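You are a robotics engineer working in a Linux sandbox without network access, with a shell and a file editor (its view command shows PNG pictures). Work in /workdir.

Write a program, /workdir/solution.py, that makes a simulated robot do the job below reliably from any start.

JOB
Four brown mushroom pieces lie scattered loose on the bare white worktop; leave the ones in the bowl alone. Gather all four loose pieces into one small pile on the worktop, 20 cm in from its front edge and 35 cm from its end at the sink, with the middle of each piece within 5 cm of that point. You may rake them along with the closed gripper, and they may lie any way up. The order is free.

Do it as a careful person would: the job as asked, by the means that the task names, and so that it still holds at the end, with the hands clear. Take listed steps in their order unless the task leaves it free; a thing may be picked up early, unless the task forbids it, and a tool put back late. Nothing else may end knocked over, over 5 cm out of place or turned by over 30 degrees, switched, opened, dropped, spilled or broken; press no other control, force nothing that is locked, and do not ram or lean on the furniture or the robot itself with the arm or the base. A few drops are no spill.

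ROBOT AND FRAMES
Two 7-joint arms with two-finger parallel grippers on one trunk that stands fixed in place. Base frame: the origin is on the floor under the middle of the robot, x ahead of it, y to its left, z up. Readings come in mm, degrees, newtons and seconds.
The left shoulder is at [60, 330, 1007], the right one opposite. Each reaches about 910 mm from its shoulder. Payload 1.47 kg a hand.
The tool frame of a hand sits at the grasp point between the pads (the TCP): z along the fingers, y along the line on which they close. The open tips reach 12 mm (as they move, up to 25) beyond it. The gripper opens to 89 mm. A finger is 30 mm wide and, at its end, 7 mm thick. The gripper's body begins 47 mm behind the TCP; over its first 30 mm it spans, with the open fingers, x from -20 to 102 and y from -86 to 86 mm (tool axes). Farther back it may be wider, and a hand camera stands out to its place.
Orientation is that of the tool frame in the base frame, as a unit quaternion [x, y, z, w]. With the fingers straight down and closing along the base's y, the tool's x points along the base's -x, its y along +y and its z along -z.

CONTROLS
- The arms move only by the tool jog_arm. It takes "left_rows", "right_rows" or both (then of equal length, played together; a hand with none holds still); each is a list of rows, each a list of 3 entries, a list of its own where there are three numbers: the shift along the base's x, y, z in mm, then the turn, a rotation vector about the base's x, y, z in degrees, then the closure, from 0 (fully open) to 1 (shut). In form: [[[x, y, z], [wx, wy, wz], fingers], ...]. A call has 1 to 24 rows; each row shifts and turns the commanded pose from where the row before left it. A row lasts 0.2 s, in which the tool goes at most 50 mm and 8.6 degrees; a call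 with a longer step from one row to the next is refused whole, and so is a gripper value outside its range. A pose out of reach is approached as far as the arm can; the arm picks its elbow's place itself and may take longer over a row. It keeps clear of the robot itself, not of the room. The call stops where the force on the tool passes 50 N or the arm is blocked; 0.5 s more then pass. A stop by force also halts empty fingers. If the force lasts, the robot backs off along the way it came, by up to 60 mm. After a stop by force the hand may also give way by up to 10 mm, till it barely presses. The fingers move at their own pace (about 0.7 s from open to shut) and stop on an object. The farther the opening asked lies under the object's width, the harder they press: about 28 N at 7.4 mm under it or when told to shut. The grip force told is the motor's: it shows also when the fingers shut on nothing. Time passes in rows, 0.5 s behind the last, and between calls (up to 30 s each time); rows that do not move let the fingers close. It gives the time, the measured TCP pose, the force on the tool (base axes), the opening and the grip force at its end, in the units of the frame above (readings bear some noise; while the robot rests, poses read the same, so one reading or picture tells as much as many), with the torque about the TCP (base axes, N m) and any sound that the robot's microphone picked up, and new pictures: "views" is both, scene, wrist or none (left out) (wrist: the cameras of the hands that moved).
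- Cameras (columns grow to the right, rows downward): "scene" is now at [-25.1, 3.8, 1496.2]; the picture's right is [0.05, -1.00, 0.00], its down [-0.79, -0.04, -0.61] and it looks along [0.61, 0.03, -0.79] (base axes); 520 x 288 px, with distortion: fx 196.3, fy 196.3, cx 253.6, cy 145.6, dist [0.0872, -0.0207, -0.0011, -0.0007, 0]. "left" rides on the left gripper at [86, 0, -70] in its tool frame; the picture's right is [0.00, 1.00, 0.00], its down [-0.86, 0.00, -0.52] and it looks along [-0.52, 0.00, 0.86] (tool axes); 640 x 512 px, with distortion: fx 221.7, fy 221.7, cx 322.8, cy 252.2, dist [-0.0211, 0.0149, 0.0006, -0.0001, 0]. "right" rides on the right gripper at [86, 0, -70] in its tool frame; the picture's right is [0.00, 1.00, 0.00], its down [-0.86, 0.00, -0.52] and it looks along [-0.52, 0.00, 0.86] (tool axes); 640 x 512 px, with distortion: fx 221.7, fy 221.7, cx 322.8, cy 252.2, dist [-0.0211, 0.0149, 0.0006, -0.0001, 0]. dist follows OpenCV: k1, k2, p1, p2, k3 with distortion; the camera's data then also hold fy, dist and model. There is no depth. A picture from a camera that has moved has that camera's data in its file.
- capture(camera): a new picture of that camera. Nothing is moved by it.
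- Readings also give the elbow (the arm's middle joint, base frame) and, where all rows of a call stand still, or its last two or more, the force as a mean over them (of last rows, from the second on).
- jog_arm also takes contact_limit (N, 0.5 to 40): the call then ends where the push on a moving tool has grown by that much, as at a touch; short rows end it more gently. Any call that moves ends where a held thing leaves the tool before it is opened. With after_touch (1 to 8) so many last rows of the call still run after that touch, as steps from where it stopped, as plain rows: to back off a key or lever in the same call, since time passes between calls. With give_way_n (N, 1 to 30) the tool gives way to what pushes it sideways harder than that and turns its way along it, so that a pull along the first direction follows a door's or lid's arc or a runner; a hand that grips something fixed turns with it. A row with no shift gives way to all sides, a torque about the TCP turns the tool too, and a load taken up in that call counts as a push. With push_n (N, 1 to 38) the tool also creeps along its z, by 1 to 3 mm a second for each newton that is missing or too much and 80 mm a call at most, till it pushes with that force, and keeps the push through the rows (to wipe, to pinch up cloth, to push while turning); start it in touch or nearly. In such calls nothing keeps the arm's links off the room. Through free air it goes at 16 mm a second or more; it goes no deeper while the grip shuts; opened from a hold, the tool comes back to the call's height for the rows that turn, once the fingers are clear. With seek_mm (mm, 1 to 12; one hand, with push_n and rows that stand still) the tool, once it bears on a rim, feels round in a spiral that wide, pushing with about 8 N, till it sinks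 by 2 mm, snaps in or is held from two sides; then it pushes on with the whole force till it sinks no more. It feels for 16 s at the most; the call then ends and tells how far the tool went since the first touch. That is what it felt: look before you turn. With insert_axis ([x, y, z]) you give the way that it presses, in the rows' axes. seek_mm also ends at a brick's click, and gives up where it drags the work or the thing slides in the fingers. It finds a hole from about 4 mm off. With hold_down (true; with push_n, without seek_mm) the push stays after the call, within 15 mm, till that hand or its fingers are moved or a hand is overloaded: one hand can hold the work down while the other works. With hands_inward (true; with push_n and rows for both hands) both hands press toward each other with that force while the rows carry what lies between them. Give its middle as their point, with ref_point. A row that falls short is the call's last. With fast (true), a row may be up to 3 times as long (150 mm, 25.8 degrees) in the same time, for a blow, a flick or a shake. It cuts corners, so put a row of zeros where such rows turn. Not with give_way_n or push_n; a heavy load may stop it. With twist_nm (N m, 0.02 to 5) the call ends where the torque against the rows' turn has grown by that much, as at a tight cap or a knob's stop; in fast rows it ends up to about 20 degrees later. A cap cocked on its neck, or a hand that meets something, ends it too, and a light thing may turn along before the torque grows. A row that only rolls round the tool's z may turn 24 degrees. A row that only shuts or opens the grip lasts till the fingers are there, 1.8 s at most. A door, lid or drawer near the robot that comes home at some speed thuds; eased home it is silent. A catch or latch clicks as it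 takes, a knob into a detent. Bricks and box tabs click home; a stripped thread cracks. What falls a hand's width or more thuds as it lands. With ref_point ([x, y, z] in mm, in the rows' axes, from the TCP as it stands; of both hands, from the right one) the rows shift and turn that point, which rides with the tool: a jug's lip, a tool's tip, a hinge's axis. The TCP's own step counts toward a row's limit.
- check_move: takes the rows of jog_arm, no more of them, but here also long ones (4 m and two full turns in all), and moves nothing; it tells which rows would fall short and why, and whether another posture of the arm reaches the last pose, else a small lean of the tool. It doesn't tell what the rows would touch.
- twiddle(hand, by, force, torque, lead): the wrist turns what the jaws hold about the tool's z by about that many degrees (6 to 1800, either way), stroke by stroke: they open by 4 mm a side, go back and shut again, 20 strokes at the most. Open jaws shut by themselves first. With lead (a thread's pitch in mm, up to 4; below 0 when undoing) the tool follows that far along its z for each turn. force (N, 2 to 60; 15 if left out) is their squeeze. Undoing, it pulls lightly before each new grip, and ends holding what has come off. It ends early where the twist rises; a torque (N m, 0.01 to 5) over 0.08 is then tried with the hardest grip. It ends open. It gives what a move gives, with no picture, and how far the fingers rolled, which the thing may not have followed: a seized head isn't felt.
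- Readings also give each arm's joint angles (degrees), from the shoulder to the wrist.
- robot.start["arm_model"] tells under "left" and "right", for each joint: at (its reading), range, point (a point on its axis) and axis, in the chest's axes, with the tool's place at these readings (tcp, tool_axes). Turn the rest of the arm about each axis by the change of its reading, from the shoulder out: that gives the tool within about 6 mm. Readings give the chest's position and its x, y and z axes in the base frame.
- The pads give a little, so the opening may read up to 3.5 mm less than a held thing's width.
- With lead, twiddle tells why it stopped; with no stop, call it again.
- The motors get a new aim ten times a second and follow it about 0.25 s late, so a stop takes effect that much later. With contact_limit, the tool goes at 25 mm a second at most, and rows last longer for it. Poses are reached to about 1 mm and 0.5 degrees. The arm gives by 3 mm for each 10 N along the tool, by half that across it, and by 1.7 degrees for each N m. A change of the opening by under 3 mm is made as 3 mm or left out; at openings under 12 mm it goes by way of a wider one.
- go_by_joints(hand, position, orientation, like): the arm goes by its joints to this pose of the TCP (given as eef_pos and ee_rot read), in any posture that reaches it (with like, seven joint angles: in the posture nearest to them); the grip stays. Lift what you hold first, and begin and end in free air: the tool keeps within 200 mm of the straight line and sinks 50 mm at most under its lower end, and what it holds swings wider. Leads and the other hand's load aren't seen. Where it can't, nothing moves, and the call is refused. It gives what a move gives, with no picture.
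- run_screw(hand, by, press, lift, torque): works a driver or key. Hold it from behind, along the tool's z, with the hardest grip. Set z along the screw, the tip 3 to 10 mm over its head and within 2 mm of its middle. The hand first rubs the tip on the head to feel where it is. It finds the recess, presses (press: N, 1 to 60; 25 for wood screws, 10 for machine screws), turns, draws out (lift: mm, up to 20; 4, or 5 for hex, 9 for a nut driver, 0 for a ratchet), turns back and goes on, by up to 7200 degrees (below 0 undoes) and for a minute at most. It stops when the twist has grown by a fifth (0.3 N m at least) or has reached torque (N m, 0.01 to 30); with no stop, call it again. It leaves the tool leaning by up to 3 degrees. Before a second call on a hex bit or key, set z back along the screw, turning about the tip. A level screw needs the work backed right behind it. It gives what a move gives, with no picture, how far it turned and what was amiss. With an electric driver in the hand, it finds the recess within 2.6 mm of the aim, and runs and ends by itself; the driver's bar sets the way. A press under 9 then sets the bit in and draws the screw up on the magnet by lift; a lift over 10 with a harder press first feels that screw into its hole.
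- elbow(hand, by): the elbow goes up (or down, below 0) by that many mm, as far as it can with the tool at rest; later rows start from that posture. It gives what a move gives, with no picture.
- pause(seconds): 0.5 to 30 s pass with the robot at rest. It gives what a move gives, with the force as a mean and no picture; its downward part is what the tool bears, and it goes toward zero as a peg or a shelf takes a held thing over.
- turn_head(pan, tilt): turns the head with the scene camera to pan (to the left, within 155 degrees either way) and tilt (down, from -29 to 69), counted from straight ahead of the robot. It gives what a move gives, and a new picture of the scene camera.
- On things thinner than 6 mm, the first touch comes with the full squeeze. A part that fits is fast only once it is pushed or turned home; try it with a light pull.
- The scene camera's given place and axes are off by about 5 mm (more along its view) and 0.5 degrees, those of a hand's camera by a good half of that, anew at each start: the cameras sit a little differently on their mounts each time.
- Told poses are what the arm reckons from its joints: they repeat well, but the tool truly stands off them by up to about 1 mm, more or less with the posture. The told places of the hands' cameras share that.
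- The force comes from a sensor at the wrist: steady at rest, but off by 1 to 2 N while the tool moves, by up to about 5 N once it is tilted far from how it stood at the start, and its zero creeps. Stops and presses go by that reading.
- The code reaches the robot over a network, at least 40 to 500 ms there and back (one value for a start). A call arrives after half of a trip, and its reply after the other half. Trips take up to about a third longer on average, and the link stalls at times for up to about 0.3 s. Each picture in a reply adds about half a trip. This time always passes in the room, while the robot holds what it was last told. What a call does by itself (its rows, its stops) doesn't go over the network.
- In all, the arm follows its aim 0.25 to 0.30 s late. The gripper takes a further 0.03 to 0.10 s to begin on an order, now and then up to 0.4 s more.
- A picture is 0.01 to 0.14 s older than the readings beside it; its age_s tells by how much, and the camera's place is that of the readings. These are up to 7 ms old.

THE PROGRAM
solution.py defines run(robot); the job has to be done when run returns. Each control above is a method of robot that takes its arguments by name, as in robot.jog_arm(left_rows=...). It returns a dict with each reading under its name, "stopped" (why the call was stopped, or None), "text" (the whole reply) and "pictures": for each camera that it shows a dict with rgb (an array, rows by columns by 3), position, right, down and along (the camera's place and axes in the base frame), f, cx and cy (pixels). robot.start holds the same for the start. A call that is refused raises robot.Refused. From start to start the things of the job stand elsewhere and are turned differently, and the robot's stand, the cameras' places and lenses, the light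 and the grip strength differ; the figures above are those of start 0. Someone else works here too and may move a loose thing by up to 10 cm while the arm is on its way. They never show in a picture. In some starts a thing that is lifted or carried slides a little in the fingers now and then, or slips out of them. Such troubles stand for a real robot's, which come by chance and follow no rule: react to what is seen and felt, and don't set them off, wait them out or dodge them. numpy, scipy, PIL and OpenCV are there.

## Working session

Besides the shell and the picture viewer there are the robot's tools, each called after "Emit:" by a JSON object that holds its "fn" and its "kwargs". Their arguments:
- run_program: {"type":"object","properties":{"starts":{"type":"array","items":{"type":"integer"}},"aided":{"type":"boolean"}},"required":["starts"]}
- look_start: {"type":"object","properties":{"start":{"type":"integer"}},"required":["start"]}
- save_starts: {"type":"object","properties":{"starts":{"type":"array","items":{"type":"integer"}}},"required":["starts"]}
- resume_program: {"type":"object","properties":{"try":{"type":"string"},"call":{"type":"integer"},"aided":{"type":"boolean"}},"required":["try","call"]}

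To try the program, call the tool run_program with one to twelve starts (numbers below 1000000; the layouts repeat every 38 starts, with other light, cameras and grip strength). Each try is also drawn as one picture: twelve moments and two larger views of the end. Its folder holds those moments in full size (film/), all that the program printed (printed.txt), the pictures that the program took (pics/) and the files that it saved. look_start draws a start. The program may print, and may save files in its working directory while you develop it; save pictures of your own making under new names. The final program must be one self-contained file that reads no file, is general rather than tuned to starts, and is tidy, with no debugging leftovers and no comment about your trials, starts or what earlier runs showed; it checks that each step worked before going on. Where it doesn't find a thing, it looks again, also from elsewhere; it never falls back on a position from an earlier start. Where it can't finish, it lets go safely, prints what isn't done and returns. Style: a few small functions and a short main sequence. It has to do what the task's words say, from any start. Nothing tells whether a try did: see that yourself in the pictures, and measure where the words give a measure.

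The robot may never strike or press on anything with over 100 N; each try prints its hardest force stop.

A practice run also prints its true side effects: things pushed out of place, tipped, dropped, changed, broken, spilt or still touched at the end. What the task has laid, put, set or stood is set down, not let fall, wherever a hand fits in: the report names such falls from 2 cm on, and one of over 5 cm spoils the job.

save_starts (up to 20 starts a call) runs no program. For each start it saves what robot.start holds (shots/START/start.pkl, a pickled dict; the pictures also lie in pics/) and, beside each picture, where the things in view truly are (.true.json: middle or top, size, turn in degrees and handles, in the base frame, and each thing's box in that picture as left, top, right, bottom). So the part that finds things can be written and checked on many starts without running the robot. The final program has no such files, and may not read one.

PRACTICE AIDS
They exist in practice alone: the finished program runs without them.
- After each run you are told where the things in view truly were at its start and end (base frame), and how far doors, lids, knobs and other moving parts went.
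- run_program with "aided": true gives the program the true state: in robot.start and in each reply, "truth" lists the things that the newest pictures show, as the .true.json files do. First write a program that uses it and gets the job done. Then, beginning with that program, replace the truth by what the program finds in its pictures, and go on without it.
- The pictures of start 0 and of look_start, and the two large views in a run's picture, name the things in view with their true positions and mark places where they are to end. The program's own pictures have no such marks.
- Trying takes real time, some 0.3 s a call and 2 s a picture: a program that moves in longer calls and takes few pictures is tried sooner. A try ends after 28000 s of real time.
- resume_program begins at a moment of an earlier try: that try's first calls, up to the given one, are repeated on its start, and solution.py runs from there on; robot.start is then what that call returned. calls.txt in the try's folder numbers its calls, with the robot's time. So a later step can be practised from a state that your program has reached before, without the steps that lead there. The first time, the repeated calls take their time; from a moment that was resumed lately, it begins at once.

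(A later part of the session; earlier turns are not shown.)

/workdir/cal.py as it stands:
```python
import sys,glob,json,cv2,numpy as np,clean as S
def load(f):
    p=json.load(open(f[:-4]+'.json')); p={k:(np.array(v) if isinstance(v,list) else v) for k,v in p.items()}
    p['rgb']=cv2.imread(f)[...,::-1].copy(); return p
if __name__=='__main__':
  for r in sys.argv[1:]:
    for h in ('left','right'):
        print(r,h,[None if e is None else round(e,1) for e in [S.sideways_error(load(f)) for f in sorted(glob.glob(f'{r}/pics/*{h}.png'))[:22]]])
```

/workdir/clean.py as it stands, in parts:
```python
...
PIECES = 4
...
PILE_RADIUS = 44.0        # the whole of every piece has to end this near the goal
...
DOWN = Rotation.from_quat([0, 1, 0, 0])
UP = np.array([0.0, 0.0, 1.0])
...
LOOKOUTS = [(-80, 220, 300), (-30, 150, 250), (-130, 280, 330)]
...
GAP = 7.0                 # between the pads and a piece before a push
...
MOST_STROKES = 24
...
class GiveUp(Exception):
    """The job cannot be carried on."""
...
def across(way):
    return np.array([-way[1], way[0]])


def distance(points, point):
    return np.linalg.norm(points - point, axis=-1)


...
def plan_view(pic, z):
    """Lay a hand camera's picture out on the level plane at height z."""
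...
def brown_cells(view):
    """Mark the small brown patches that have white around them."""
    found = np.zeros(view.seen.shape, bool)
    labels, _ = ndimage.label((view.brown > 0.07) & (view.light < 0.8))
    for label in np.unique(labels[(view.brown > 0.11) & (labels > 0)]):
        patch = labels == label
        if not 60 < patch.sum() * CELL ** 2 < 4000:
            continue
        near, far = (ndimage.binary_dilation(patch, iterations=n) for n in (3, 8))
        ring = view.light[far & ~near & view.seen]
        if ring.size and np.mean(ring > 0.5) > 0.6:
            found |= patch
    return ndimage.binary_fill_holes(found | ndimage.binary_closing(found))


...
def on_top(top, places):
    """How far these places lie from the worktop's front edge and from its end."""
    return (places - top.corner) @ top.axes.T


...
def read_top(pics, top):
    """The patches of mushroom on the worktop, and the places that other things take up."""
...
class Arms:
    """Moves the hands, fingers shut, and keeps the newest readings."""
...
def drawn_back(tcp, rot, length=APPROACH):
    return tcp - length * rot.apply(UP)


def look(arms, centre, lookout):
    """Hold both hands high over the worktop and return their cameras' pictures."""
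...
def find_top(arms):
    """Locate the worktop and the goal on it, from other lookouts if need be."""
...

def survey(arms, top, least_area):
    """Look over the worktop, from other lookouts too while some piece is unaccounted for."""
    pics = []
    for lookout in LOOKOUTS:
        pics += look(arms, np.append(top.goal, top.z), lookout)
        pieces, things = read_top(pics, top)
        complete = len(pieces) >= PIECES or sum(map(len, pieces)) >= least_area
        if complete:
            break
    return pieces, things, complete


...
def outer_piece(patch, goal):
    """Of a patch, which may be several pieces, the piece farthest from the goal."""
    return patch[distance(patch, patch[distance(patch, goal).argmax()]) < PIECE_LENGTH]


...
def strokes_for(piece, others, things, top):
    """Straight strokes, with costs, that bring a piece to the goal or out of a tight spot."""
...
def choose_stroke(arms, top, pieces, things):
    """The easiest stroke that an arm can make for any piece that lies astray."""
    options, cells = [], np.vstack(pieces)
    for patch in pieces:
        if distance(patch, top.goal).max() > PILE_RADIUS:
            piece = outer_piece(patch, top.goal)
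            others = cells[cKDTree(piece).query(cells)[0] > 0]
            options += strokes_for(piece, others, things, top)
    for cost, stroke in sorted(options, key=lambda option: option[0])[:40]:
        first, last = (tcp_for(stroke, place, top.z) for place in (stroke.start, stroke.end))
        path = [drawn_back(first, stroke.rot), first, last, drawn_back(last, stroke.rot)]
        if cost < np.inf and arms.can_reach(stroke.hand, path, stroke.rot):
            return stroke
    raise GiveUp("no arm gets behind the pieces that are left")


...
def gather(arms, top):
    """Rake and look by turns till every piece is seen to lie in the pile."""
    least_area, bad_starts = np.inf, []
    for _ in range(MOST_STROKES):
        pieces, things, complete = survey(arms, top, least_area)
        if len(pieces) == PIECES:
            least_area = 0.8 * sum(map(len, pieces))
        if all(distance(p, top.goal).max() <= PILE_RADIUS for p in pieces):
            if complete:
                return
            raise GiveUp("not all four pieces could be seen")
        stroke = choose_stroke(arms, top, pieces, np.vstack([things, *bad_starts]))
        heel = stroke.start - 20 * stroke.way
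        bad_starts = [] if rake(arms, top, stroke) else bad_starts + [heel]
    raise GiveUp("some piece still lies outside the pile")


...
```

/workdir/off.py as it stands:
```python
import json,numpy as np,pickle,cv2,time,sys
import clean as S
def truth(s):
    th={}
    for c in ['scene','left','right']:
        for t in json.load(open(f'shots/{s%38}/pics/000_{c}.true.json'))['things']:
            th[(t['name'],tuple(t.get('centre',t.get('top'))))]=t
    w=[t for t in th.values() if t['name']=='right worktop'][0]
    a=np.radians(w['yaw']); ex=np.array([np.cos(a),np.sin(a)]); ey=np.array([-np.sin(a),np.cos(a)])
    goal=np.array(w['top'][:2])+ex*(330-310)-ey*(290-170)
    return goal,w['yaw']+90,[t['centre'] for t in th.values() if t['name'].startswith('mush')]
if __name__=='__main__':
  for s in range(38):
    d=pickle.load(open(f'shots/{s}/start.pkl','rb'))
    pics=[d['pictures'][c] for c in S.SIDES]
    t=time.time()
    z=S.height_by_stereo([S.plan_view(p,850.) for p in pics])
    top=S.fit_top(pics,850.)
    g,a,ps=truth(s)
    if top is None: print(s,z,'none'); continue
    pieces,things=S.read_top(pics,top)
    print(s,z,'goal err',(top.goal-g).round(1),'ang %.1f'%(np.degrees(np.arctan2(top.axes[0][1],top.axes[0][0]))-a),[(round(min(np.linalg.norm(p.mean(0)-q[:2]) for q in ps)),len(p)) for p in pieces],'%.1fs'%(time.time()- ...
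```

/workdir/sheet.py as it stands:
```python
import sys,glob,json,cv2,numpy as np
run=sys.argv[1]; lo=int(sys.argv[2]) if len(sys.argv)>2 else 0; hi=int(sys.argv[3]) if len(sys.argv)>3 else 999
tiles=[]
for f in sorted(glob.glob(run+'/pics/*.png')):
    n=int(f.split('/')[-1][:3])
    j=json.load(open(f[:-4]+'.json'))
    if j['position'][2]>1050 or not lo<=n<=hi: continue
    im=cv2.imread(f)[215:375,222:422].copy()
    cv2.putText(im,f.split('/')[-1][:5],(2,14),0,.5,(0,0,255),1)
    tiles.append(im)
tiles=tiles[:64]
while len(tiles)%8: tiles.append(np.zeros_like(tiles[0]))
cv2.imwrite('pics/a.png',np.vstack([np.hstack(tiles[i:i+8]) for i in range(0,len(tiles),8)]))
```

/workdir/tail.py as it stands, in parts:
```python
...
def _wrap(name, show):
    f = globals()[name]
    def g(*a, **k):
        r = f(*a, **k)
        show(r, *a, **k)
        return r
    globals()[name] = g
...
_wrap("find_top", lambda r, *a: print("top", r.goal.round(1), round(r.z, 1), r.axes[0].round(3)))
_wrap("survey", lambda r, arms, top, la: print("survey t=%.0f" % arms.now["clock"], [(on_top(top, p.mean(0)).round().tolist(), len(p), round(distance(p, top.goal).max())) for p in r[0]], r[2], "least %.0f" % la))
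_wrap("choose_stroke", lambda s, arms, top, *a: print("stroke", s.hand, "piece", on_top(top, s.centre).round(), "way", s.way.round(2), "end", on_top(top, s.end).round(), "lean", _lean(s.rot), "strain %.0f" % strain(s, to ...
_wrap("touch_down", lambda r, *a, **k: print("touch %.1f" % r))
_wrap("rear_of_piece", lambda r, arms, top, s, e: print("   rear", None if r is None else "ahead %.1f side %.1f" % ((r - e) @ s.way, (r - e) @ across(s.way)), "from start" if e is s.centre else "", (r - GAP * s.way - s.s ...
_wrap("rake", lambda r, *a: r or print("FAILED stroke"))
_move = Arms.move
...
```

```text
   rear ahead -12.4 side 0.8   [0.4, -0.1, 0.2]
   rear ahead -14.0 side 0.1   [0.3, -0.1, -0.3]
   rear ahead -13.1 side 0.3   [0.5, -0.3, -0.3]
   rear ahead -12.9 side 0.7   [0.2, 0.1, -0.2]
   rear ahead -12.8 side 0.9   [0.5, -0.1, 0.5]
   rear ahead -12.7 side 0.9   [0.4, 0.1, -0.1]
   rear ahead -12.6 side 1.4   [0.7, -0.3, -0.2]
survey t=129 [([198.0, 346.0], 281, 29), ([272.0, 467.0], 86, 147), ([291.0, 188.0], 164, 201)] True least 390
stroke right piece [291. 188.] way [-0.45  0.89] end [212. 329.] lean 10 strain 0
   rear ahead -18.7 side -4.2 from start [ 5.4 -1.3] [-0.1, -0.2, -0.6]
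touch 0.2
   rear ahead -12.9 side -0.0   [-0.1, -0.5, -0.4]
   rear ahead -16.3 side -0.9   [-0.1, -0.3, -0.5]
   rear ahead -17.1 side -0.7   [0.0, -0.2, -0.4]
   rear ahead -16.2 side -0.5   [-0.1, 0.0, -0.5]
   rear ahead -16.1 side -1.2   [0.1, -0.1, -0.4]
   rear ahead -17.8 side -0.2   [0.0, -0.5, -0.5]
   rear ahead -15.9 side -0.5   [-0.2, -0.5, -0.3]
   rear ahead -15.8 side -0.2   [0.0, -0.4, -0.7]
   rear ahead -16.5 side -1.3   [-0.1, -0.6, -0.4]
   rear ahead -16.5 side -0.9   [0.1, -0.3, -0.5]
   rear ahead -16.4 side -1.0   [0.2, -0.6, -0.7]
   rear ahead -16.2 side -0.9   [0.0, -0.1, -0.8]
survey t=179 [([198.0, 346.0], 406, 32), ([272.0, 468.0], 91, 147)] True least 390
stroke left piece [272. 468.] way [-0.9  -0.44] end [207. 432.] lean 10 strain 9
   rear ahead -11.2 side 3.9 from start [ 3.4 -2.7] [0.5, -0.3, -0.4]
touch 0.3
   rear ahead -13.8 side 0.4   [0.4, 0.2, 0.0]
   rear ahead -11.9 side 0.7   [0.6, 0.2, 0.0]
   rear ahead -10.9 side 0.5   [0.9, 0.5, 0.1]
   rear ahead -10.8 side 1.0   [0.4, 0.3, 0.3]
   rear ahead -12.5 side 1.9   [0.4, 0.0, -0.6]
   rear ahead -11.5 side 2.5   [0.4, 0.0, 0.0]
survey t=212 [([198.0, 346.0], 402, 32), ([197.0, 428.0], 87, 88)] True least 390
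stroke left piece [197. 428.] way [-0. -1.] end [199. 374.] lean 10 strain 0
   rear ahead -6.3 side 3.5 from start [ 3.4 -4. ] [0.3, -0.1, 0.0]
touch -0.0
   rear ahead -12.0 side -0.4   [0.4, -0.2, 0.2]
   rear ahead -10.0 side 2.8   [0.5, 0.0, -0.1]
   rear ahead -10.0 side 3.5   [0.2, 0.0, 0.1]
   rear ahead -10.0 side -0.3   [0.3, -0.2, -0.1]
survey t=242 [([201.0, 349.0], 488, 33)] True least 390
Done: the four pieces lie in one pile at the goal.

start 15: the program ran to its end; ended at 240 s after 150 calls; force stops 0; side effects: none; picture: runs/009_start15/film.png
truly, at the start (base frame, mm): mushroom piece middle [456.0, 174.0, 856.0], turned -10.0 degrees; right worktop top [636.0, 27.0, 850.0], turned -93.0 degrees; mushroom piece middle [435.0, -137.0, 856.0], turned 75.0 degrees; mushroom piece middle [612.0, 135.0, 856.0], turned 6.0 degrees; mushroom piece middle [631.0, -156.0, 855.0], turned 41.0 degrees; trivet middle [655.0, 256.0, 859.0], turned -93.0 degrees
truly, at the end (base frame, mm): mushroom piece middle [508.0, 20.0, 856.0], turned -29.0 degrees; right worktop top [636.0, 27.0, 850.0], turned -93.0 degrees; mushroom piece middle [500.0, 3.0, 856.0], turned 132.0 degrees; mushroom piece middle [523.0, 32.0, 856.0], turned -13.0 degrees; mushroom piece middle [527.0, 2.0, 855.0], turned 36.0 degrees; trivet middle [655.0, 256.0, 859.0], turned -93.0 degrees
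truly, parts that move: right food cupboard door turns from 0 (shut) to 108 (open) degrees: 0 at the start, 0 to 0 on the way, 0 at the end; left food cupboard door turns from 0 (shut) to 108 (open) degrees: 0 at the start, 0 to 0 on the way, 0 at the end; right ring key slides from 0 (shut) to 2 (open) mm: -0 at the start, -0 to -0 on the way, -0 at the end
touch -0.1
   rear ahead -13.9 side -1.0   [0.1, -0.2, 0.1]
   rear ahead -19.1 side 1.6   [0.1, -0.2, -0.3]
   rear ahead -19.2 side 1.7   [-0.1, 0.0, -0.2]
   rear ahead -19.9 side 0.4   [0.0, 0.1, -0.1]
   rear ahead -20.0 side -0.6   [-0.2, 0.2, -0.2]
   rear ahead -19.7 side 0.2   [-0.4, -0.1, -0.4]
   rear ahead -18.9 side -0.2   [0.2, -0.1, -0.1]
   rear ahead -19.3 side -0.1   [0.0, -0.2, -0.1]
   rear ahead -20.1 side 0.1   [0.2, 0.1, 0.0]
   rear ahead -19.8 side -0.2   [-0.1, -0.4, -0.2]
survey t=122 [([194.0, 351.0], 281, 27), ([289.0, 472.0], 91, 161), ([328.0, 182.0], 136, 224)] True least 382
stroke right piece [328. 182.] way [-0.56  0.83] end [215. 331.] lean 10 strain 0
   rear ahead -5.1 side 2.4 from start [-6.4  5.1] [0.6, -0.5, 0.0]
touch -0.2
   rear ahead -12.0 side 0.7   [0.4, -0.3, 0.0]
   rear ahead -12.5 side 0.7   [0.2, -0.1, -0.5]
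   rear ahead -14.0 side 0.8   [0.4, -0.1, -0.2]
   rear ahead -14.0 side 0.8   [0.0, 0.0, -0.2]
   rear ahead -12.8 side 0.9   [0.0, -0.1, -0.1]
   rear ahead -13.2 side 0.8   [0.4, -0.1, -0.3]
   rear ahead -12.0 side 0.9   [-0.3, -0.1, -0.2]
   rear ahead -13.6 side 1.2   [-0.1, 0.0, -0.4]
   rear ahead -11.9 side 0.4   [0.6, 0.0, 0.2]
   rear ahead -13.4 side 1.2   [0.1, -0.2, 0.0]
   rear ahead -12.2 side 1.4   [0.1, 0.0, -0.2]
   rear ahead -12.2 side 2.7   [0.3, 0.0, -0.3]
survey t=173 [([195.0, 346.0], 411, 31), ([289.0, 472.0], 92, 161)] True least 382
stroke left piece [289. 472.] way [-0.94 -0.35] end [215. 439.] lean 10 strain 0
   rear ahead -10.3 side -2.4 from start [-1.3  2.1] [-0.2, 0.2, -0.1]
touch 0.3
   rear ahead -14.6 side -0.5   [-0.1, -0.4, -0.3]
   rear ahead -20.5 side -1.6   [-0.2, -0.2, -0.1]
   rear ahead -20.6 side -1.0   [0.0, -0.3, -0.3]
   rear ahead -20.2 side -0.7   [-0.3, 0.2, -0.2]
   rear ahead -20.3 side -1.5   [-0.2, -0.1, -0.1]
   rear ahead -19.2 side -1.6   [0.0, -0.1, 0.0]
survey t=206 [([195.0, 346.0], 408, 31), ([210.0, 436.0], 89, 96)] True least 382
stroke left piece [210. 436.] way [-0.18 -0.98] end [203. 374.] lean 0 strain 0
   rear ahead -13.8 side -3.1 from start [-2.2  4.9] [0.1, 0.4, 0.1]
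touch -0.2
   rear ahead -12.7 side -0.7   [0.3, 0.3, 0.2]
   rear ahead -16.6 side -1.2   [-0.2, 0.2, -0.3]
   rear ahead -18.1 side -0.8   [-0.2, 0.0, 0.1]
   rear ahead -16.4 side -1.0   [-0.1, 0.4, -0.1]
   rear ahead -16.3 side -2.3   [0.2, 0.1, -0.3]
survey t=239 [([195.0, 346.0], 507, 35)] True least 382
Done: the four pieces lie in one pile at the goal.

start 16: the program ran to its end; ended at 272 s after 144 calls; force stops 0; side effects: none; picture: runs/009_start16/film.png
truly, at the start (base frame, mm): mushroom piece middle [467.0, 80.0, 856.0], turned -65.0 degrees; right worktop top [668.0, -50.0, 850.0], turned -94.0 degrees; mushroom piece middle [443.0, -194.0, 856.0], turned 111.0 degrees; mushroom piece middle [626.0, 48.0, 856.0], turned 30.0 degrees; mushroom piece middle [612.0, -234.0, 855.0], turned 169.0 degrees; trivet middle [687.0, 179.0, 859.0], turned -94.0 degrees
truly, at the end (base frame, mm): mushroom piece middle [531.0, -52.0, 856.0], turned -170.0 degrees; right worktop top [668.0, -50.0, 850.0], turned -94.0 degrees; mushroom piece middle [534.0, -74.0, 856.0], turned 107.0 degrees; mushroom piece middle [559.0, -45.0, 856.0], turned 20.0 degrees; mushroom piece middle [557.0, -76.0, 855.0], turned 177.0 degrees; trivet middle [687.0, 179.0, 859.0], turned -94.0 degrees
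truly, parts that move: right food cupboard door turns from 0 (shut) to 108 (open) degrees: 0 at the start, 0 to 0 on the way, 0 at the end; left food cupboard door turns from 0 (shut) to 108 (open) degrees: 0 at the start, 0 to 0 on the way, 0 at the end; right ring key slides from 0 (shut) to 2 (open) mm: -0 at the start, -0 to -0 on the way, -0 at the end
.] lean 0 strain 0
   rear ahead -20.0 side -0.3 from start [-2.4  3.8] [-0.1, -0.1, -0.1]
touch 0.1
   rear ahead -14.7 side -0.0   [0.0, -0.2, 0.0]
   rear ahead -21.8 side 0.0   [0.0, -0.2, -0.1]
   rear ahead -21.7 side -1.7   [-0.1, -0.1, -0.1]
   rear ahead -18.8 side -4.0   [0.1, -0.1, -0.2]
   rear ahead -19.9 side -2.7   [0.0, -0.4, 0.0]
   rear ahead -20.8 side -1.5   [0.2, -0.2, 0.1]
   rear ahead -21.6 side -1.8   [-0.3, -0.3, -0.2]
   rear ahead -20.7 side -2.1   [0.0, -0.2, -0.1]
   rear ahead -21.4 side -2.2   [-0.1, -0.2, -0.1]
   rear ahead -21.2 side -3.0   [0.1, -0.3, 0.0]
survey t=138 [([186.0, 345.0], 280, 33), ([276.0, 180.0], 165, 201), ([271.0, 464.0], 99, 144)] True least 418
stroke right piece [276. 180.] way [-0.35  0.94] end [210. 328.] lean 0 strain 0
   rear ahead -7.2 side 1.1 from start [-3.9  7.3] [0.4, 0.5, 0.3]
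touch 0.0
   rear ahead -12.7 side -1.0   [0.0, 0.2, 0.0]
   rear ahead -14.2 side 0.3   [0.2, 0.1, -0.4]
   rear ahead -14.8 side -0.2   [0.0, 0.0, -0.2]
   rear ahead -14.4 side -0.8   [0.1, 0.4, -0.2]
   rear ahead -15.4 side -0.6   [0.3, 0.5, 0.1]
   rear ahead -14.1 side -0.3   [0.2, 0.3, 0.1]
   rear ahead -14.4 side -0.5   [0.5, 0.0, -0.1]
   rear ahead -15.2 side -0.2   [0.3, 0.2, 0.1]
   rear ahead -14.8 side -0.8   [0.1, 0.5, 0.1]
   rear ahead -14.2 side -0.6   [0.2, 0.2, -0.2]
   rear ahead -14.5 side 1.4   [0.2, 0.5, 0.0]
survey t=196 [([192.0, 342.0], 391, 34), ([271.0, 464.0], 100, 144)] True least 418
stroke left piece [271. 464.] way [-0.91 -0.41] end [209. 431.] lean 10 strain 0
   rear ahead -12.9 side -1.8 from start [0.7 2.3] [0.1, -0.2, -0.3]
touch 0.3
   rear ahead -13.8 side 0.0   [-0.2, -0.3, -0.2]
   rear ahead -17.2 side -1.5   [-0.3, -0.3, -0.5]
   rear ahead -17.0 side -2.7   [-0.2, -0.4, -0.2]
   rear ahead -18.8 side -2.8   [-0.1, -0.3, -0.3]
   rear ahead -17.7 side -2.1   [-0.2, -0.1, -0.2]
   rear ahead -19.5 side -2.2   [0.0, -0.4, -0.3]
survey t=236 [([192.0, 342.0], 387, 33), ([201.0, 428.0], 97, 88)] True least 418
stroke left piece [201. 428.] way [-0.08 -1.  ] end [200. 374.] lean 10 strain 0
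   rear ahead -11.8 side -1.3 from start [-1.2  2.1] [-0.3, -0.4, -0.1]
touch -0.0
   rear ahead -13.8 side 0.2   [-0.7, -0.1, -0.6]
   rear ahead -15.9 side 0.6   [-0.2, -0.4, -0.5]
   rear ahead -15.9 side 1.8   [-0.1, -0.3, -0.2]
   rear ahead -16.0 side 0.1   [-0.2, -0.3, -0.3]
survey t=270 [([194.0, 345.0], 500, 35)] True least 418
Done: the four pieces lie in one pile at the goal.
```

```bash
cd /workdir && grep -c FAILED runs/009_*/printed.txt | tr '\n' ' '; echo; grep -h -E "STOP|unreach|None" runs/009_*/printed.txt; for r in runs/009_*; do echo $r $(grep -m1 '^top' $r/printed.txt) $(python -c "
from off import truth
print(truth(int('$r'.split('start')[1]))[0].round(1))"); grep -m2 '^survey' $r/printed.txt; done; tail -5 runs/009_start9/calls.txt; ls runs/009_start9
```

```text
runs/009_start10/printed.txt:0 runs/009_start11/printed.txt:0 runs/009_start12/printed.txt:0 runs/009_start14/printed.txt:0 runs/009_start15/printed.txt:0 runs/009_start16/printed.txt:0 runs/009_start2/printed.txt:0 runs/009_start4/printed.txt:0 runs/009_start5/printed.txt:0 runs/009_start6/printed.txt:0 runs/009_start7/printed.txt:0 runs/009_start9/printed.txt:0 
runs/009_start10 top [594.3 57.8] 849.4 [0.997 0.077] [592.2 57.6]
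survey t=23 [([100.0, 455.0], 111, 159), ([118.0, 248.0], 124, 141), ([259.0, 438.0], 91, 116), ([297.0, 220.0], 136, 174)] True least inf
survey t=72 [([118.0, 248.0], 125, 141), ([193.0, 365.0], 119, 32), ([258.0, 438.0], 90, 115), ([297.0, 220.0], 133, 174)] True least 370
runs/009_start11 top [530.4 3.5] 849.5 [ 0.999 -0.035] [526.4 3.2]
survey t=23 [([120.0, 551.0], 107, 225), ([136.0, 214.0], 128, 165), ([296.0, 225.0], 131, 172), ([331.0, 463.0], 98, 184)] True least inf
survey t=80 [([136.0, 214.0], 128, 165), ([195.0, 369.0], 145, 31), ([295.0, 225.0], 132, 172), ([331.0, 463.0], 103, 183)] True least 371
runs/009_start12 top [542.5 -55.1] 849.7 [ 1. -0.031] [541.4 -53.8]
survey t=22 [([134.0, 217.0], 114, 162), ([130.0, 535.0], 110, 211), ([254.0, 198.0], 110, 174), ([277.0, 481.0], 93, 162)] True least inf
survey t=66 [([130.0, 535.0], 111, 211), ([192.0, 333.0], 132, 32), ([254.0, 198.0], 109, 175), ([277.0, 481.0], 93, 162)] True least 342
runs/009_start14 top [600.3 -50.3] 850.2 [ 0.999 -0.045] [598.1 -51.7]
survey t=23 [([85.0, 180.0], 114, 220), ([97.0, 519.0], 109, 214), ([271.0, 468.0], 84, 146), ([291.0, 188.0], 156, 201)] True least inf
survey t=77 [([97.0, 519.0], 111, 214), ([195.0, 334.0], 136, 29), ([271.0, 468.0], 84, 146), ([291.0, 188.0], 157, 201)] True least 370
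runs/009_start15 top [518.9 16.3] 849.5 [ 0.998 -0.059] [515.1 13.3]
survey t=23 [([128.0, 191.0], 119, 188), ([130.0, 501.0], 112, 179), ([289.0, 472.0], 90, 161), ([329.0, 181.0], 138, 226)] True least inf
survey t=74 [([130.0, 501.0], 113, 179), ([190.0, 335.0], 138, 30), ([289.0, 472.0], 90, 161), ([329.0, 181.0], 136, 226)] True least 367
runs/009_start16 top [548. -63.5] 848.9 [ 0.998 -0.066] [546.9 -61.6]
survey t=27 [([104.0, 209.0], 121, 181), ([110.0, 488.0], 117, 180), ([277.0, 181.0], 167, 201), ([272.0, 465.0], 101, 145)] True least inf
survey t=82 [([110.0, 488.0], 119, 180), ([187.0, 333.0], 134, 33), ([276.0, 181.0], 167, 201), ([272.0, 465.0], 102, 145)] True least 405
runs/009_start2 top [595.3 15.5] 849.4 [0.998 0.066] [597.7 17.7]
survey t=24 [([131.0, 479.0], 119, 161), ([148.0, 200.0], 119, 169), ([301.0, 190.0], 149, 208), ([333.0, 453.0], 95, 178)] True least inf
survey t=65 [([148.0, 200.0], 118, 169), ([184.0, 368.0], 145, 36), ([301.0, 185.0], 150, 212), ([333.0, 448.0], 95, 176)] True least 386
runs/009_start4 top [561. 16.5] 849.4 [ 0.999 -0.038] [563.4 15.2]
survey t=23 [([135.0, 212.0], 120, 167), ([130.0, 472.0], 120, 153), ([279.0, 440.0], 85, 129), ([308.0, 208.0], 153, 193)] True least inf
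survey t=68 [([130.0, 472.0], 120, 153), ([194.0, 332.0], 136, 32), ([279.0, 440.0], 85, 129), ([308.0, 209.0], 155, 193)] True least 382
runs/009_start5 top [573. 69.1] 849.6 [0.998 0.056] [574.2 70.7]
survey t=26 [([125.0, 215.0], 121, 167), ([144.0, 479.0], 123, 151), ([261.0, 464.0], 99, 140), ([291.0, 197.0], 174, 194)] True least inf
survey t=73 [([125.0, 215.0], 121, 167), ([190.0, 371.0], 153, 34), ([261.0, 464.0], 98, 140), ([291.0, 197.0], 166, 194)] True least 414
runs/009_start6 top [530.9 35.8] 850.1 [0.999 0.052] [529.2 33.7]
survey t=22 [([99.0, 500.0], 119, 192), ([120.0, 199.0], 122, 185), ([279.0, 465.0], 95, 149), ([302.0, 217.0], 140, 181)] True least inf
survey t=66 [([120.0, 199.0], 122, 185), ([190.0, 364.0], 151, 28), ([280.0, 463.0], 98, 147), ([302.0, 215.0], 152, 186)] True least 381
runs/009_start7 top [555.7 -34.2] 849.5 [ 0.994 -0.111] [553.6 -32.3]
survey t=21 [([113.0, 216.0], 116, 174), ([116.0, 459.0], 115, 151), ([310.0, 204.0], 155, 198), ([294.0, 417.0], 96, 127)] True least inf
survey t=62 [([116.0, 459.0], 117, 151), ([195.0, 339.0], 117, 27), ([310.0, 205.0], 156, 197), ([294.0, 417.0], 97, 127)] True least 386
runs/009_start9 top [532.1 42. ] 849.6 [1. 0.024] [530.8 43.8]
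survey t=23 [([133.0, 503.0], 117, 176), ([123.0, 202.0], 119, 181), ([341.0, 474.0], 99, 201), ([341.0, 229.0], 158, 202)] True least inf
survey t=66 [([123.0, 202.0], 119, 181), ([192.0, 367.0], 148, 30), ([341.0, 474.0], 103, 201), ([342.0, 228.0], 162, 202)] True least 394
136 194.2 s jog_arm
137 195.9 s jog_arm
138 197.9 s jog_arm
139 198.1 s capture
140 198.3 s capture
calls.txt
film
film.png
pics
printed.txt
solution.py
```

```bash
cd /workdir && python sheet.py runs/009_start9
```

```text
(no output)
```

View /workdir/pics/a.png

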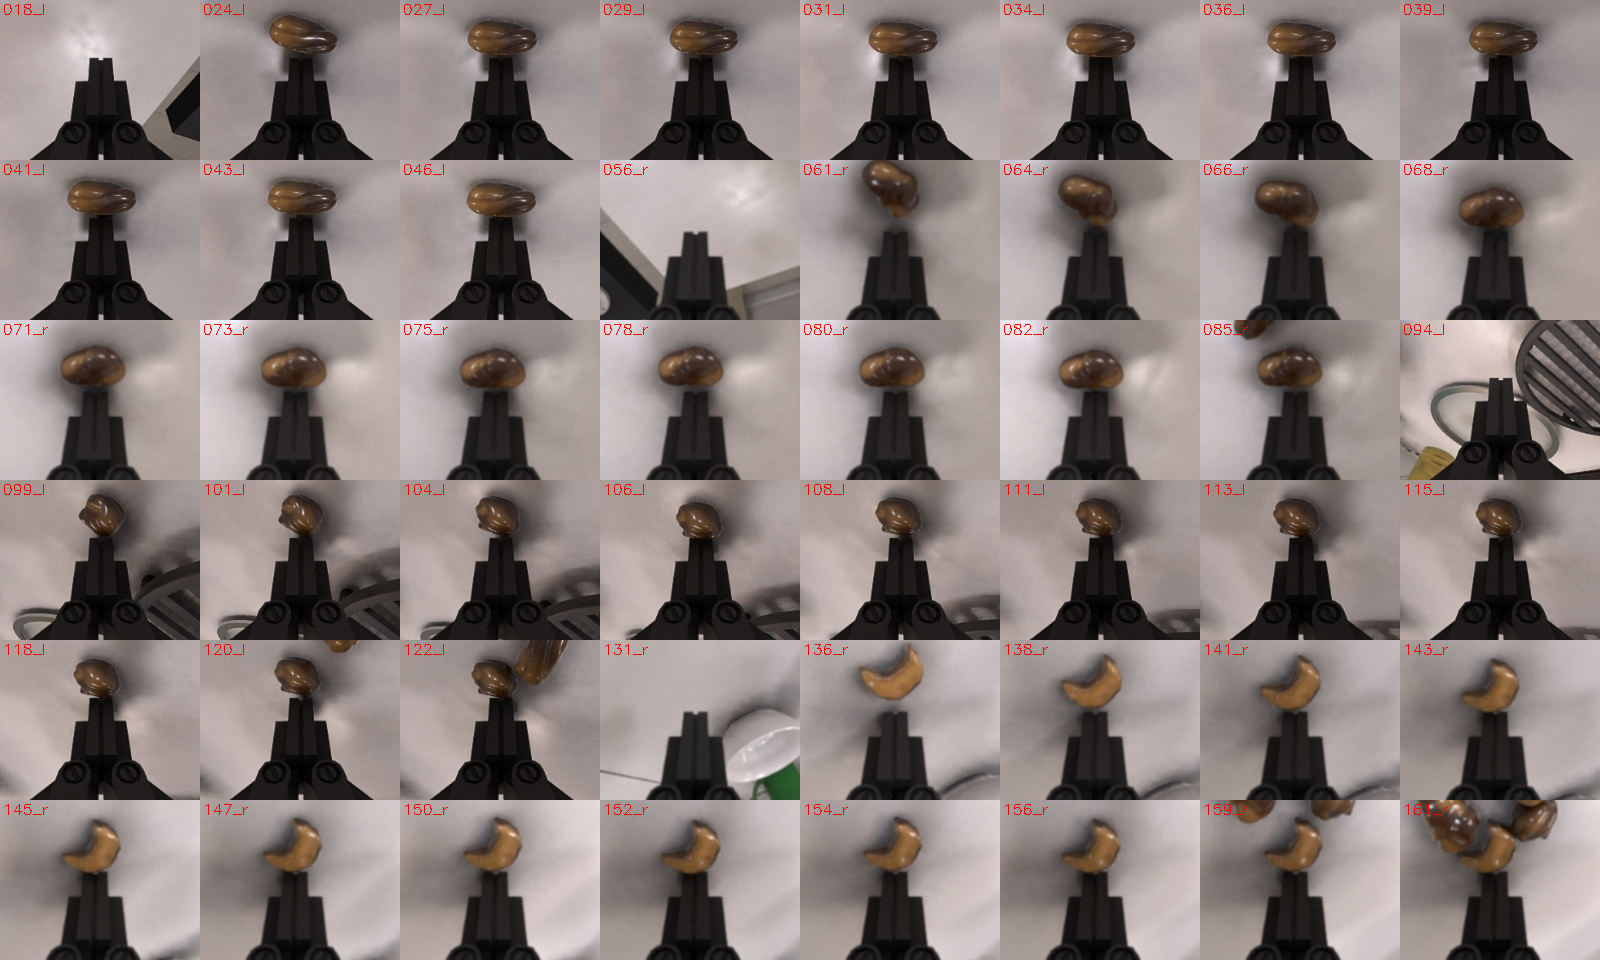

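```bash
cd /workdir && cat > z2.py <<'E'
import cv2,numpy as np,clean as S,glob
from scipy import ndimage
from cal import load
rows=[]
for f in ['159_right','156_right','027_left','073_right']:
    p=load('runs/009_start9/pics/'+f+'.png'); v=S.plan_view(p,855.6)
    a=np.array(p['along'])*100+np.array(p['position']); c=a[:2]
    m=S.brown_cells(v)
    i,j=int((c[0]-120)/2),int((c[1]+650)/2); n=30
    sl=np.s_[i-n:i+n,j-n:j+n]
    ims=[np.clip(v.light[sl],0,1),np.clip(v.brown[sl]*4+0.2,0,1),((v.brown>0.07)&(v.light<0.8))[sl]*0.7+0.3*v.seen[sl],m[sl]*1.0]
    rows.append(np.hstack([cv2.resize((x*255).astype(np.uint8),(240,240),interpolation=cv2.INTER_NEAREST) for x in ims]))
    labels,_=ndimage.label((v.brown>0.07)&(v.light<0.8))
    for l in np.unique(labels[sl]):
        patch=labels==l
        if l and patch.sum()>15:
            near,far=(ndimage.binary_dilation(patch,iterations=n) for n in (3,8)); ring=v.light[far&~near&v.seen]
            print(f,patch.sum(),np.mean(ring>0.5).round(2),np.mean(ring>0.4).round(2))
cv2.imwrite('pics/a.png',np.vstack(rows))
E
python z2.py
```

```text
159_right 120 0.7 0.84
159_right 217 0.82 0.92
159_right 149 0.55 0.8
156_right 119 0.73 0.81
156_right 215 0.84 0.94
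156_right 150 0.77 1.0
027_left 121 1.0 1.0
073_right 156 1.0 1.0
```

View /workdir/pics/a.png

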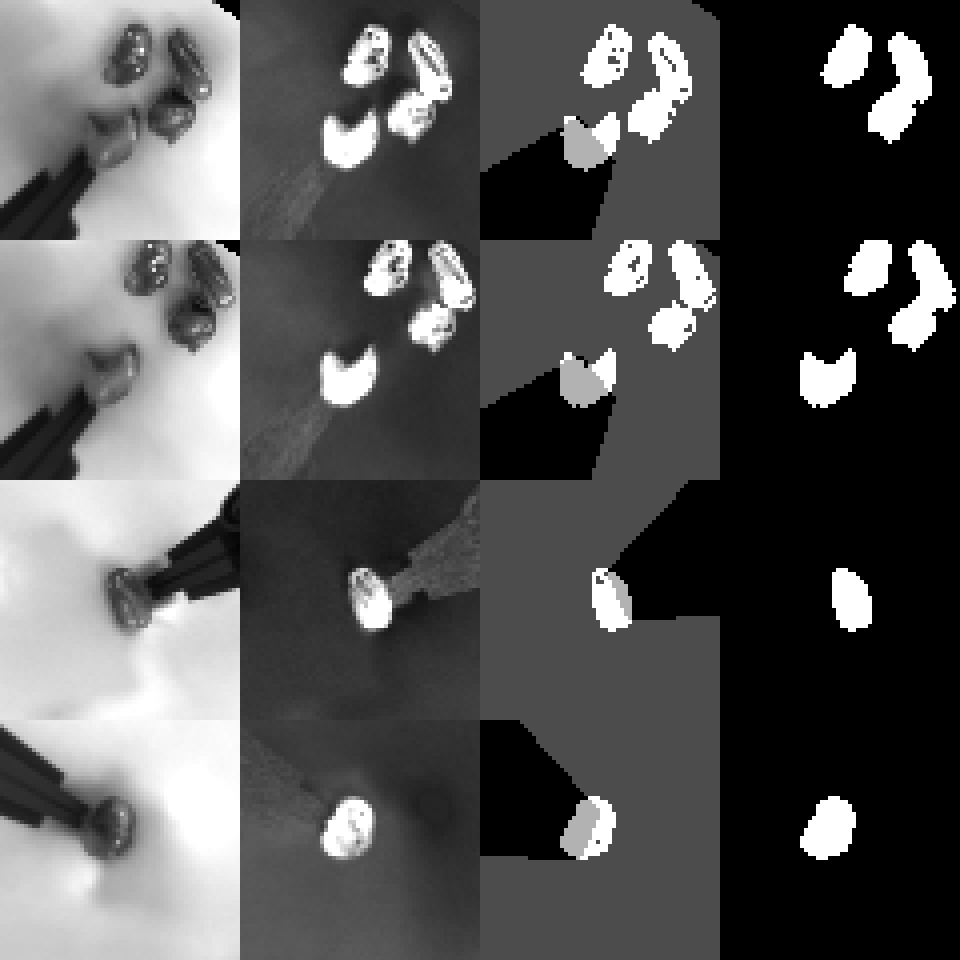

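```bash
cd /workdir && cat > z3.py <<'E'
import cv2,numpy as np,clean as S,glob
from scipy import ndimage
from cal import load
import pickle
def norm(rgb):
    rgb=cv2.GaussianBlur(rgb.astype(np.float32),(0,0),0.9); g=rgb.mean(2)
    rgb/=np.median(rgb[g>=np.percentile(g,75)],axis=0)
    return rgb.mean(2),(rgb[...,0]-rgb[...,2])/(rgb[...,0]+rgb[...,2]+0.2)
for r in sorted(glob.glob('runs/00[89]*')):
  out=[]
  for h in ('left','right'):
    fb=[];fl=[];pl=[];bg=[]
    for f in sorted(glob.glob(r+f'/pics/*{h}.png')):
        p=load(f)
        if p['position'][2]>980: continue
        l,b=norm(p['rgb']); cy,cx=int(p['cy']),int(p['cx'])
        fb.append(np.percentile(b[cy+35:cy+100,cx-10:cx+10],95)); fl.append(np.percentile(l[cy+35:cy+100,cx-10:cx+10],95))
        w=np.s_[cy-40:cy+20,cx-40:cx+40]; m=b[w]>0.11
        if m.any(): pl.append(np.percentile(l[w][m],5))
        bg.append(np.median(b[w][~ndimage.binary_dilation(m,iterations=4)]))
    out.append('%s finger brown %.3f light %.2f piece light %.2f bg brown %.3f'%(h[0],max(fb),max(fl),min(pl),max(bg)))
  print(r,*out,sep=' | ')
E
python z3.py
```

```text
runs/008_start13 | l finger brown 0.044 light 0.19 piece light 0.19 bg brown 0.007 | r finger brown 0.036 light 0.23 piece light 0.12 bg brown 0.028
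runs/008_start3 | l finger brown 0.043 light 0.19 piece light 0.14 bg brown 0.013 | r finger brown 0.061 light 0.17 piece light 0.10 bg brown 0.022
runs/008_start8 | l finger brown 0.037 light 0.28 piece light 0.19 bg brown 0.005 | r finger brown 0.036 light 0.19 piece light 0.11 bg brown 0.026
runs/009_start10 | l finger brown 0.040 light 0.17 piece light 0.16 bg brown 0.027 | r finger brown 0.044 light 0.21 piece light 0.14 bg brown 0.032
runs/009_start11 | l finger brown 0.048 light 0.19 piece light 0.18 bg brown 0.020 | r finger brown 0.051 light 0.19 piece light 0.13 bg brown 0.037
runs/009_start12 | l finger brown 0.032 light 0.17 piece light 0.17 bg brown 0.004 | r finger brown 0.043 light 0.18 piece light 0.10 bg brown 0.033
runs/009_start14 | l finger brown 0.025 light 0.20 piece light 0.20 bg brown 0.011 | r finger brown 0.035 light 0.18 piece light 0.10 bg brown 0.036
runs/009_start15 | l finger brown 0.046 light 0.19 piece light 0.19 bg brown 0.011 | r finger brown 0.047 light 0.38 piece light 0.13 bg brown 0.024
runs/009_start16 | l finger brown 0.055 light 0.19 piece light 0.18 bg brown 0.016 | r finger brown 0.046 light 0.20 piece light 0.11 bg brown 0.036
runs/009_start2 | l finger brown 0.033 light 0.70 piece light 0.16 bg brown 0.013 | r finger brown 0.040 light 0.19 piece light 0.12 bg brown 0.034
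runs/009_start4 | l finger brown 0.044 light 0.34 piece light 0.17 bg brown 0.022 | r finger brown 0.036 light 0.19 piece light 0.09 bg brown 0.037
runs/009_start5 | l finger brown 0.050 light 0.21 piece light 0.19 bg brown 0.009 | r finger brown 0.052 light 0.21 piece light 0.14 bg brown 0.029
runs/009_start6 | l finger brown 0.053 light 0.21 piece light 0.18 bg brown 0.014 | r finger brown 0.047 light 0.19 piece light 0.12 bg brown 0.044
runs/009_start7 | l finger brown 0.030 light 0.18 piece light 0.14 bg brown 0.018 | r finger brown 0.028 light 0.18 piece light 0.12 bg brown 0.035
runs/009_start9 | l finger brown 0.041 light 0.17 piece light 0.13 bg brown 0.020 | r finger brown 0.053 light 0.36 piece light 0.12 bg brown 0.038
```

```bash
cd /workdir && python - <<'E'
s=open('clean.py').read()
def rep(a,b):
    global s
    assert s.count(a)==1,a
    s=s.replace(a,b)
rep('''        ring = view.light[far & ~near & view.seen]
        if ring.size and np.mean(ring > 0.5) > 0.6:
''','''        ring = view.light[far & ~near & view.seen & (labels == 0)]
        if ring.size and np.mean(ring > 0.45) > 0.5:
''')
rep('''def survey(arms, top, least_area):
    """Look over the worktop, from other lookouts too while some piece is unaccounted for."""
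    pics = []
    for lookout in LOOKOUTS:
        pics += look(arms, np.append(top.goal, top.z), lookout)
        pieces, things = read_top(pics, top)
        complete = len(pieces) >= PIECES or sum(map(len, pieces)) >= least_area
        if complete:
            break
    return pieces, things, complete
''','''def astray(pieces, top):
    return [patch for patch in pieces if distance(patch, top.goal).max() > PILE_RADIUS]


def survey(arms, top):
    """Look over the worktop, from one lookout after another till a piece is seen astray."""
    pics = []
    for lookout in LOOKOUTS:
        pics += look(arms, np.append(top.goal, top.z), lookout)
        pieces, things = read_top(pics, top)
        if astray(pieces, top):
            break
    return pieces, things
''')
rep('''    for patch in pieces:
        if distance(patch, top.goal).max() > PILE_RADIUS:
            piece = outer_piece(patch, top.goal)
            others = cells[cKDTree(piece).query(cells)[0] > 0]
            options += strokes_for(piece, others, things, top)
''','''    for patch in astray(pieces, top):
        piece = outer_piece(patch, top.goal)
        others = cells[cKDTree(piece).query(cells)[0] > 0]
        options += strokes_for(piece, others, things, top)
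''')
rep('''    least_area, bad_starts = np.inf, []
    for _ in range(MOST_STROKES):
        pieces, things, complete = survey(arms, top, least_area)
        if len(pieces) == PIECES:
            least_area = 0.8 * sum(map(len, pieces))
        if all(distance(p, top.goal).max() <= PILE_RADIUS for p in pieces):
            if complete:
                return
            raise GiveUp("not all four pieces could be seen")
''','''    full_area, bad_starts = np.inf, []
    for _ in range(MOST_STROKES):
        pieces, things = survey(arms, top)
        area = sum(map(len, pieces))
        if len(pieces) == PIECES:
            full_area = min(full_area, area)
        if not astray(pieces, top):
            if area < 0.9 * full_area:
                raise GiveUp("not all four pieces could be seen in it")
            return
''')
open('clean.py','w').write(s)
s=open('tail.py').read()
rep('lambda r, arms, top, la: print("survey','lambda r, arms, top: print("survey')
rep(', r[2], "least %.0f" % la))','))')
rep('''_wrap("rear_of_piece", lambda r, arms, top, s, e: print("   rear", None if r is None else "ahead %.1f side %.1f" % ((r - e) @ s.way, (r - e) @ across(s.way)), "from start" if e is s.centre else "", (r - GAP * s.way - s.start).round(1) if e is s.centre and r is not None else "", arms.now[s.hand + "_wrist_force"]))''',
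'''_wrap("rear_of_piece", lambda r, arms, top, s, e: print("None" if r is None else "hover %s" % (r - GAP * s.way - s.start).round() if e is s.centre else "%.0f/%.0f" % ((r - e) @ s.way + 19, (r - e) @ across(s.way)), end=" "))''')
rep('print("touch %.1f" % r)','print("touch %.1f" % r, end=" ")')
rep('r or print("FAILED stroke")','print("ok" if r else "FAILED stroke")')
open('tail.py','w').write(s)
E
cat > harness.py <<'E'


# ---- practice harness: carry pieces to awkward places first
def _grip(arms, hand, c):
    arms.now = arms.robot.jog_arm(**{hand + "_rows": [[[0, 0, 0], [0, 0, 0], c]] * 2}, views="none")
def _go(arms, hand, p, rot, c, step=25):
    rows = [[r[0], r[1], c] for r in arms.rows(hand, [p], rot, step)]
    for i in range(0, len(rows), 24):
        arms.now = arms.robot.jog_arm(**{hand + "_rows": rows[i:i + 24]}, views="none")
        if arms.now["stopped"]: print("harness", arms.now["stopped"])
def _carry(arms, top, centre, local):
    to = top.corner + np.array(local) @ top.axes
    hand = "left" if centre[1] + to[1] > 2 * top.goal[1] else "right"
    lean = 25 if local[0] > 350 else 0
    rot = Rotation.from_euler("y", -lean, degrees=True) * DOWN
    def tcp(p): return np.append(p, top.z + (4 if lean else 1.5)) - 22 * rot.apply(UP) + 2 * UP
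    _go(arms, hand, drawn_back(tcp(centre), rot), rot, 0.45, 40)
    _go(arms, hand, tcp(centre), rot, 0.45)
    _grip(arms, hand, 1.0)
    print("held", arms.now[hand + "_gripper_width"])
    _go(arms, hand, tcp(centre) + 25 * UP, rot, 1.0)
    _go(arms, hand, tcp(to) + 25 * UP, rot, 1.0)
    _go(arms, hand, tcp(to), rot, 1.0, 8)
    _grip(arms, hand, 0.55)
    _go(arms, hand, drawn_back(tcp(to), rot), rot, 0.55)
    look(arms, np.append(top.goal, top.z), LOOKOUTS[0])
CASES = [
    dict(A=(25, 500), B=(25, 170), C=(415, 400), D=(435, 180)),
    dict(A=(215, 585), B=(100, 70), C=(330, 492), D=(330, 80)),
    dict(A=(30, 350), B=(170, 250), C=(405, 470), D=(410, 270)),
]
_run = run
def run(robot):
    arms = Arms(robot)
    top = find_top(arms)
    pieces, _ = survey(arms, top)
    case = CASES[int(abs(robot.start["left_eef_pos"][0]) * 10) % len(CASES) if CASE is None else CASE]
    print(case)
    for p in pieces:
        d, a = on_top(top, p.mean(0))
        _carry(arms, top, p.mean(0), case["ABCD"[2 * (d > 200) + (a < 320)]])
    print("=== harness done")
    robot.start = arms.now
    _run(robot)
E
(cat clean.py tail.py harness.py; echo "CASE = 0") > solution.py; python off.py | awk '{print}' | cut -c1-120 | head -40
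```

```text
0 853.0 goal err [-0.3 -0.1] ang 0.2 [(2, 155), (3, 169)] 1.7s
1 853.0 goal err [-1.6  2.3] ang -0.0 [(1, 122), (2, 119)] 1.8s
2 None goal err [-4.5 -4.5] ang -0.8 [(6, 152), (12, 146)] 1.6s
3 852.0 goal err [-0.9 -0.6] ang -0.4 [(4, 129), (2, 130), (4, 112), (9, 160)] 1.4s
4 844.0 goal err [-2.4 -0.7] ang -0.2 [(6, 126), (7, 161), (12, 131)] 1.3s
5 850.0 goal err [-3.2 -1.8] ang 0.2 [(7, 168), (8, 119), (9, 99), (10, 166)] 1.7s
6 852.0 goal err [1.7 2.2] ang -0.2 [(2, 123), (3, 131), (2, 111), (1, 187)] 1.6s
7 844.0 goal err [ 0.9 -3.7] ang -0.4 [(4, 119), (3, 134), (6, 161), (6, 103)] 1.5s
8 847.0 goal err [-1.3 -0.5] ang 1.0 [(3, 116), (5, 118), (5, 189), (7, 125)] 1.1s
9 849.0 goal err [ 1.2 -4.1] ang -0.2 [(4, 167), (6, 126), (12, 114)] 1.6s
10 841.0 goal err [1.1 1. ] ang -0.8 [(5, 107), (13, 139), (9, 96), (15, 158)] 1.4s
11 844.0 goal err [4.  0.1] ang 0.2 [(1, 114), (3, 142), (8, 149)] 1.3s
12 842.0 goal err [-0.9 -2.2] ang 0.2 [(13, 163), (8, 172), (15, 139), (5, 105)] 1.5s
13 846.0 goal err [1.  3.5] ang 0.4 [(1, 118), (11, 153), (7, 109), (12, 125)] 1.6s
14 848.0 goal err [-0.8  2.5] ang 0.2 [(10, 156), (2, 169), (11, 131)] 1.5s
15 854.0 goal err [4.  6.9] ang -0.4 [(4, 127), (3, 119), (2, 133), (6, 154)] 1.3s
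16 844.0 goal err [-0.1 -4.8] ang 0.2 [(5, 129), (1, 127), (3, 169)] 1.8s
17 855.0 goal err [-0.8  7.6] ang 0.6 [(4, 108), (8, 117), (9, 106), (2, 163)] 1.8s
18 None goal err [1.1 3.1] ang 0.8 [(13, 175), (9, 135), (12, 116)] 1.1s
19 852.0 goal err [4.  0.6] ang -0.4 [(2, 125), (4, 130), (3, 137), (1, 112)] 1.6s
20 846.0 goal err [-1.3 -0.6] ang -0.0 [(4, 124), (3, 136), (2, 190), (8, 116)] 1.3s
21 852.0 goal err [-1.7 -1.3] ang 0.6 [(1, 140), (1, 127), (2, 118), (2, 166)] 1.2s
22 848.0 goal err [-2.1 -3. ] ang -0.0 [(3, 155), (2, 117), (5, 192)] 1.0s
23 853.0 goal err [-0.5  0.1] ang -0.6 [(3, 115), (4, 130), (7, 130), (2, 114)] 1.0s
24 841.0 goal err [1.1 0.8] ang 0.2 [(5, 122), (8, 153), (1, 121), (8, 124)] 1.2s
25 853.0 goal err [3.4 1. ] ang -0.2 [(5, 112), (2, 127)] 1.2s
26 846.0 goal err [-0.1 -4.4] ang -0.6 [(4, 135), (2, 155), (5, 119), (5, 104)] 1.0s
27 None goal err [2.5 3.9] ang -0.8 [(2, 125), (6, 123), (4, 152), (3, 73)] 1.0s
28 851.0 goal err [-2.2 -3.4] ang -0.4 [(3, 106), (6, 128), (5, 149)] 1.5s
29 850.0 goal err [0.1 0.8] ang 0.2 [(2, 122), (2, 160), (4, 151), (1, 145)] 1.8s
30 847.0 goal err [ 1.2 -1.8] ang -0.4 [(2, 119), (1, 120), (4, 144), (4, 102)] 1.3s
31 856.0 goal err [0.3 4.2] ang -0.0 [(6, 138), (6, 192), (6, 93), (5, 137)] 1.1s
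32 847.0 goal err [2.1 4.7] ang -0.0 [(4, 118), (1, 122), (2, 127)] 1.2s
33 854.0 goal err [ 1.6 -4. ] ang -0.2 [(1, 143), (5, 124), (3, 155), (6, 150)] 1.5s
34 844.0 goal err [2.6 1.8] ang -0.2 [(5, 125), (9, 181), (6, 137)] 1.4s
35 849.0 goal err [-0.2 -0.7] ang -0.0 [(6, 107), (4, 154)] 1.3s
36 852.0 goal err [-2.7 -5.6] ang -0.0 [(2, 133), (5, 191), (3, 184)] 0.8s
37 854.0 goal err [-2.1  3. ] ang -0.4 [(0, 185), (1, 135), (2, 122)] 1.2s
```

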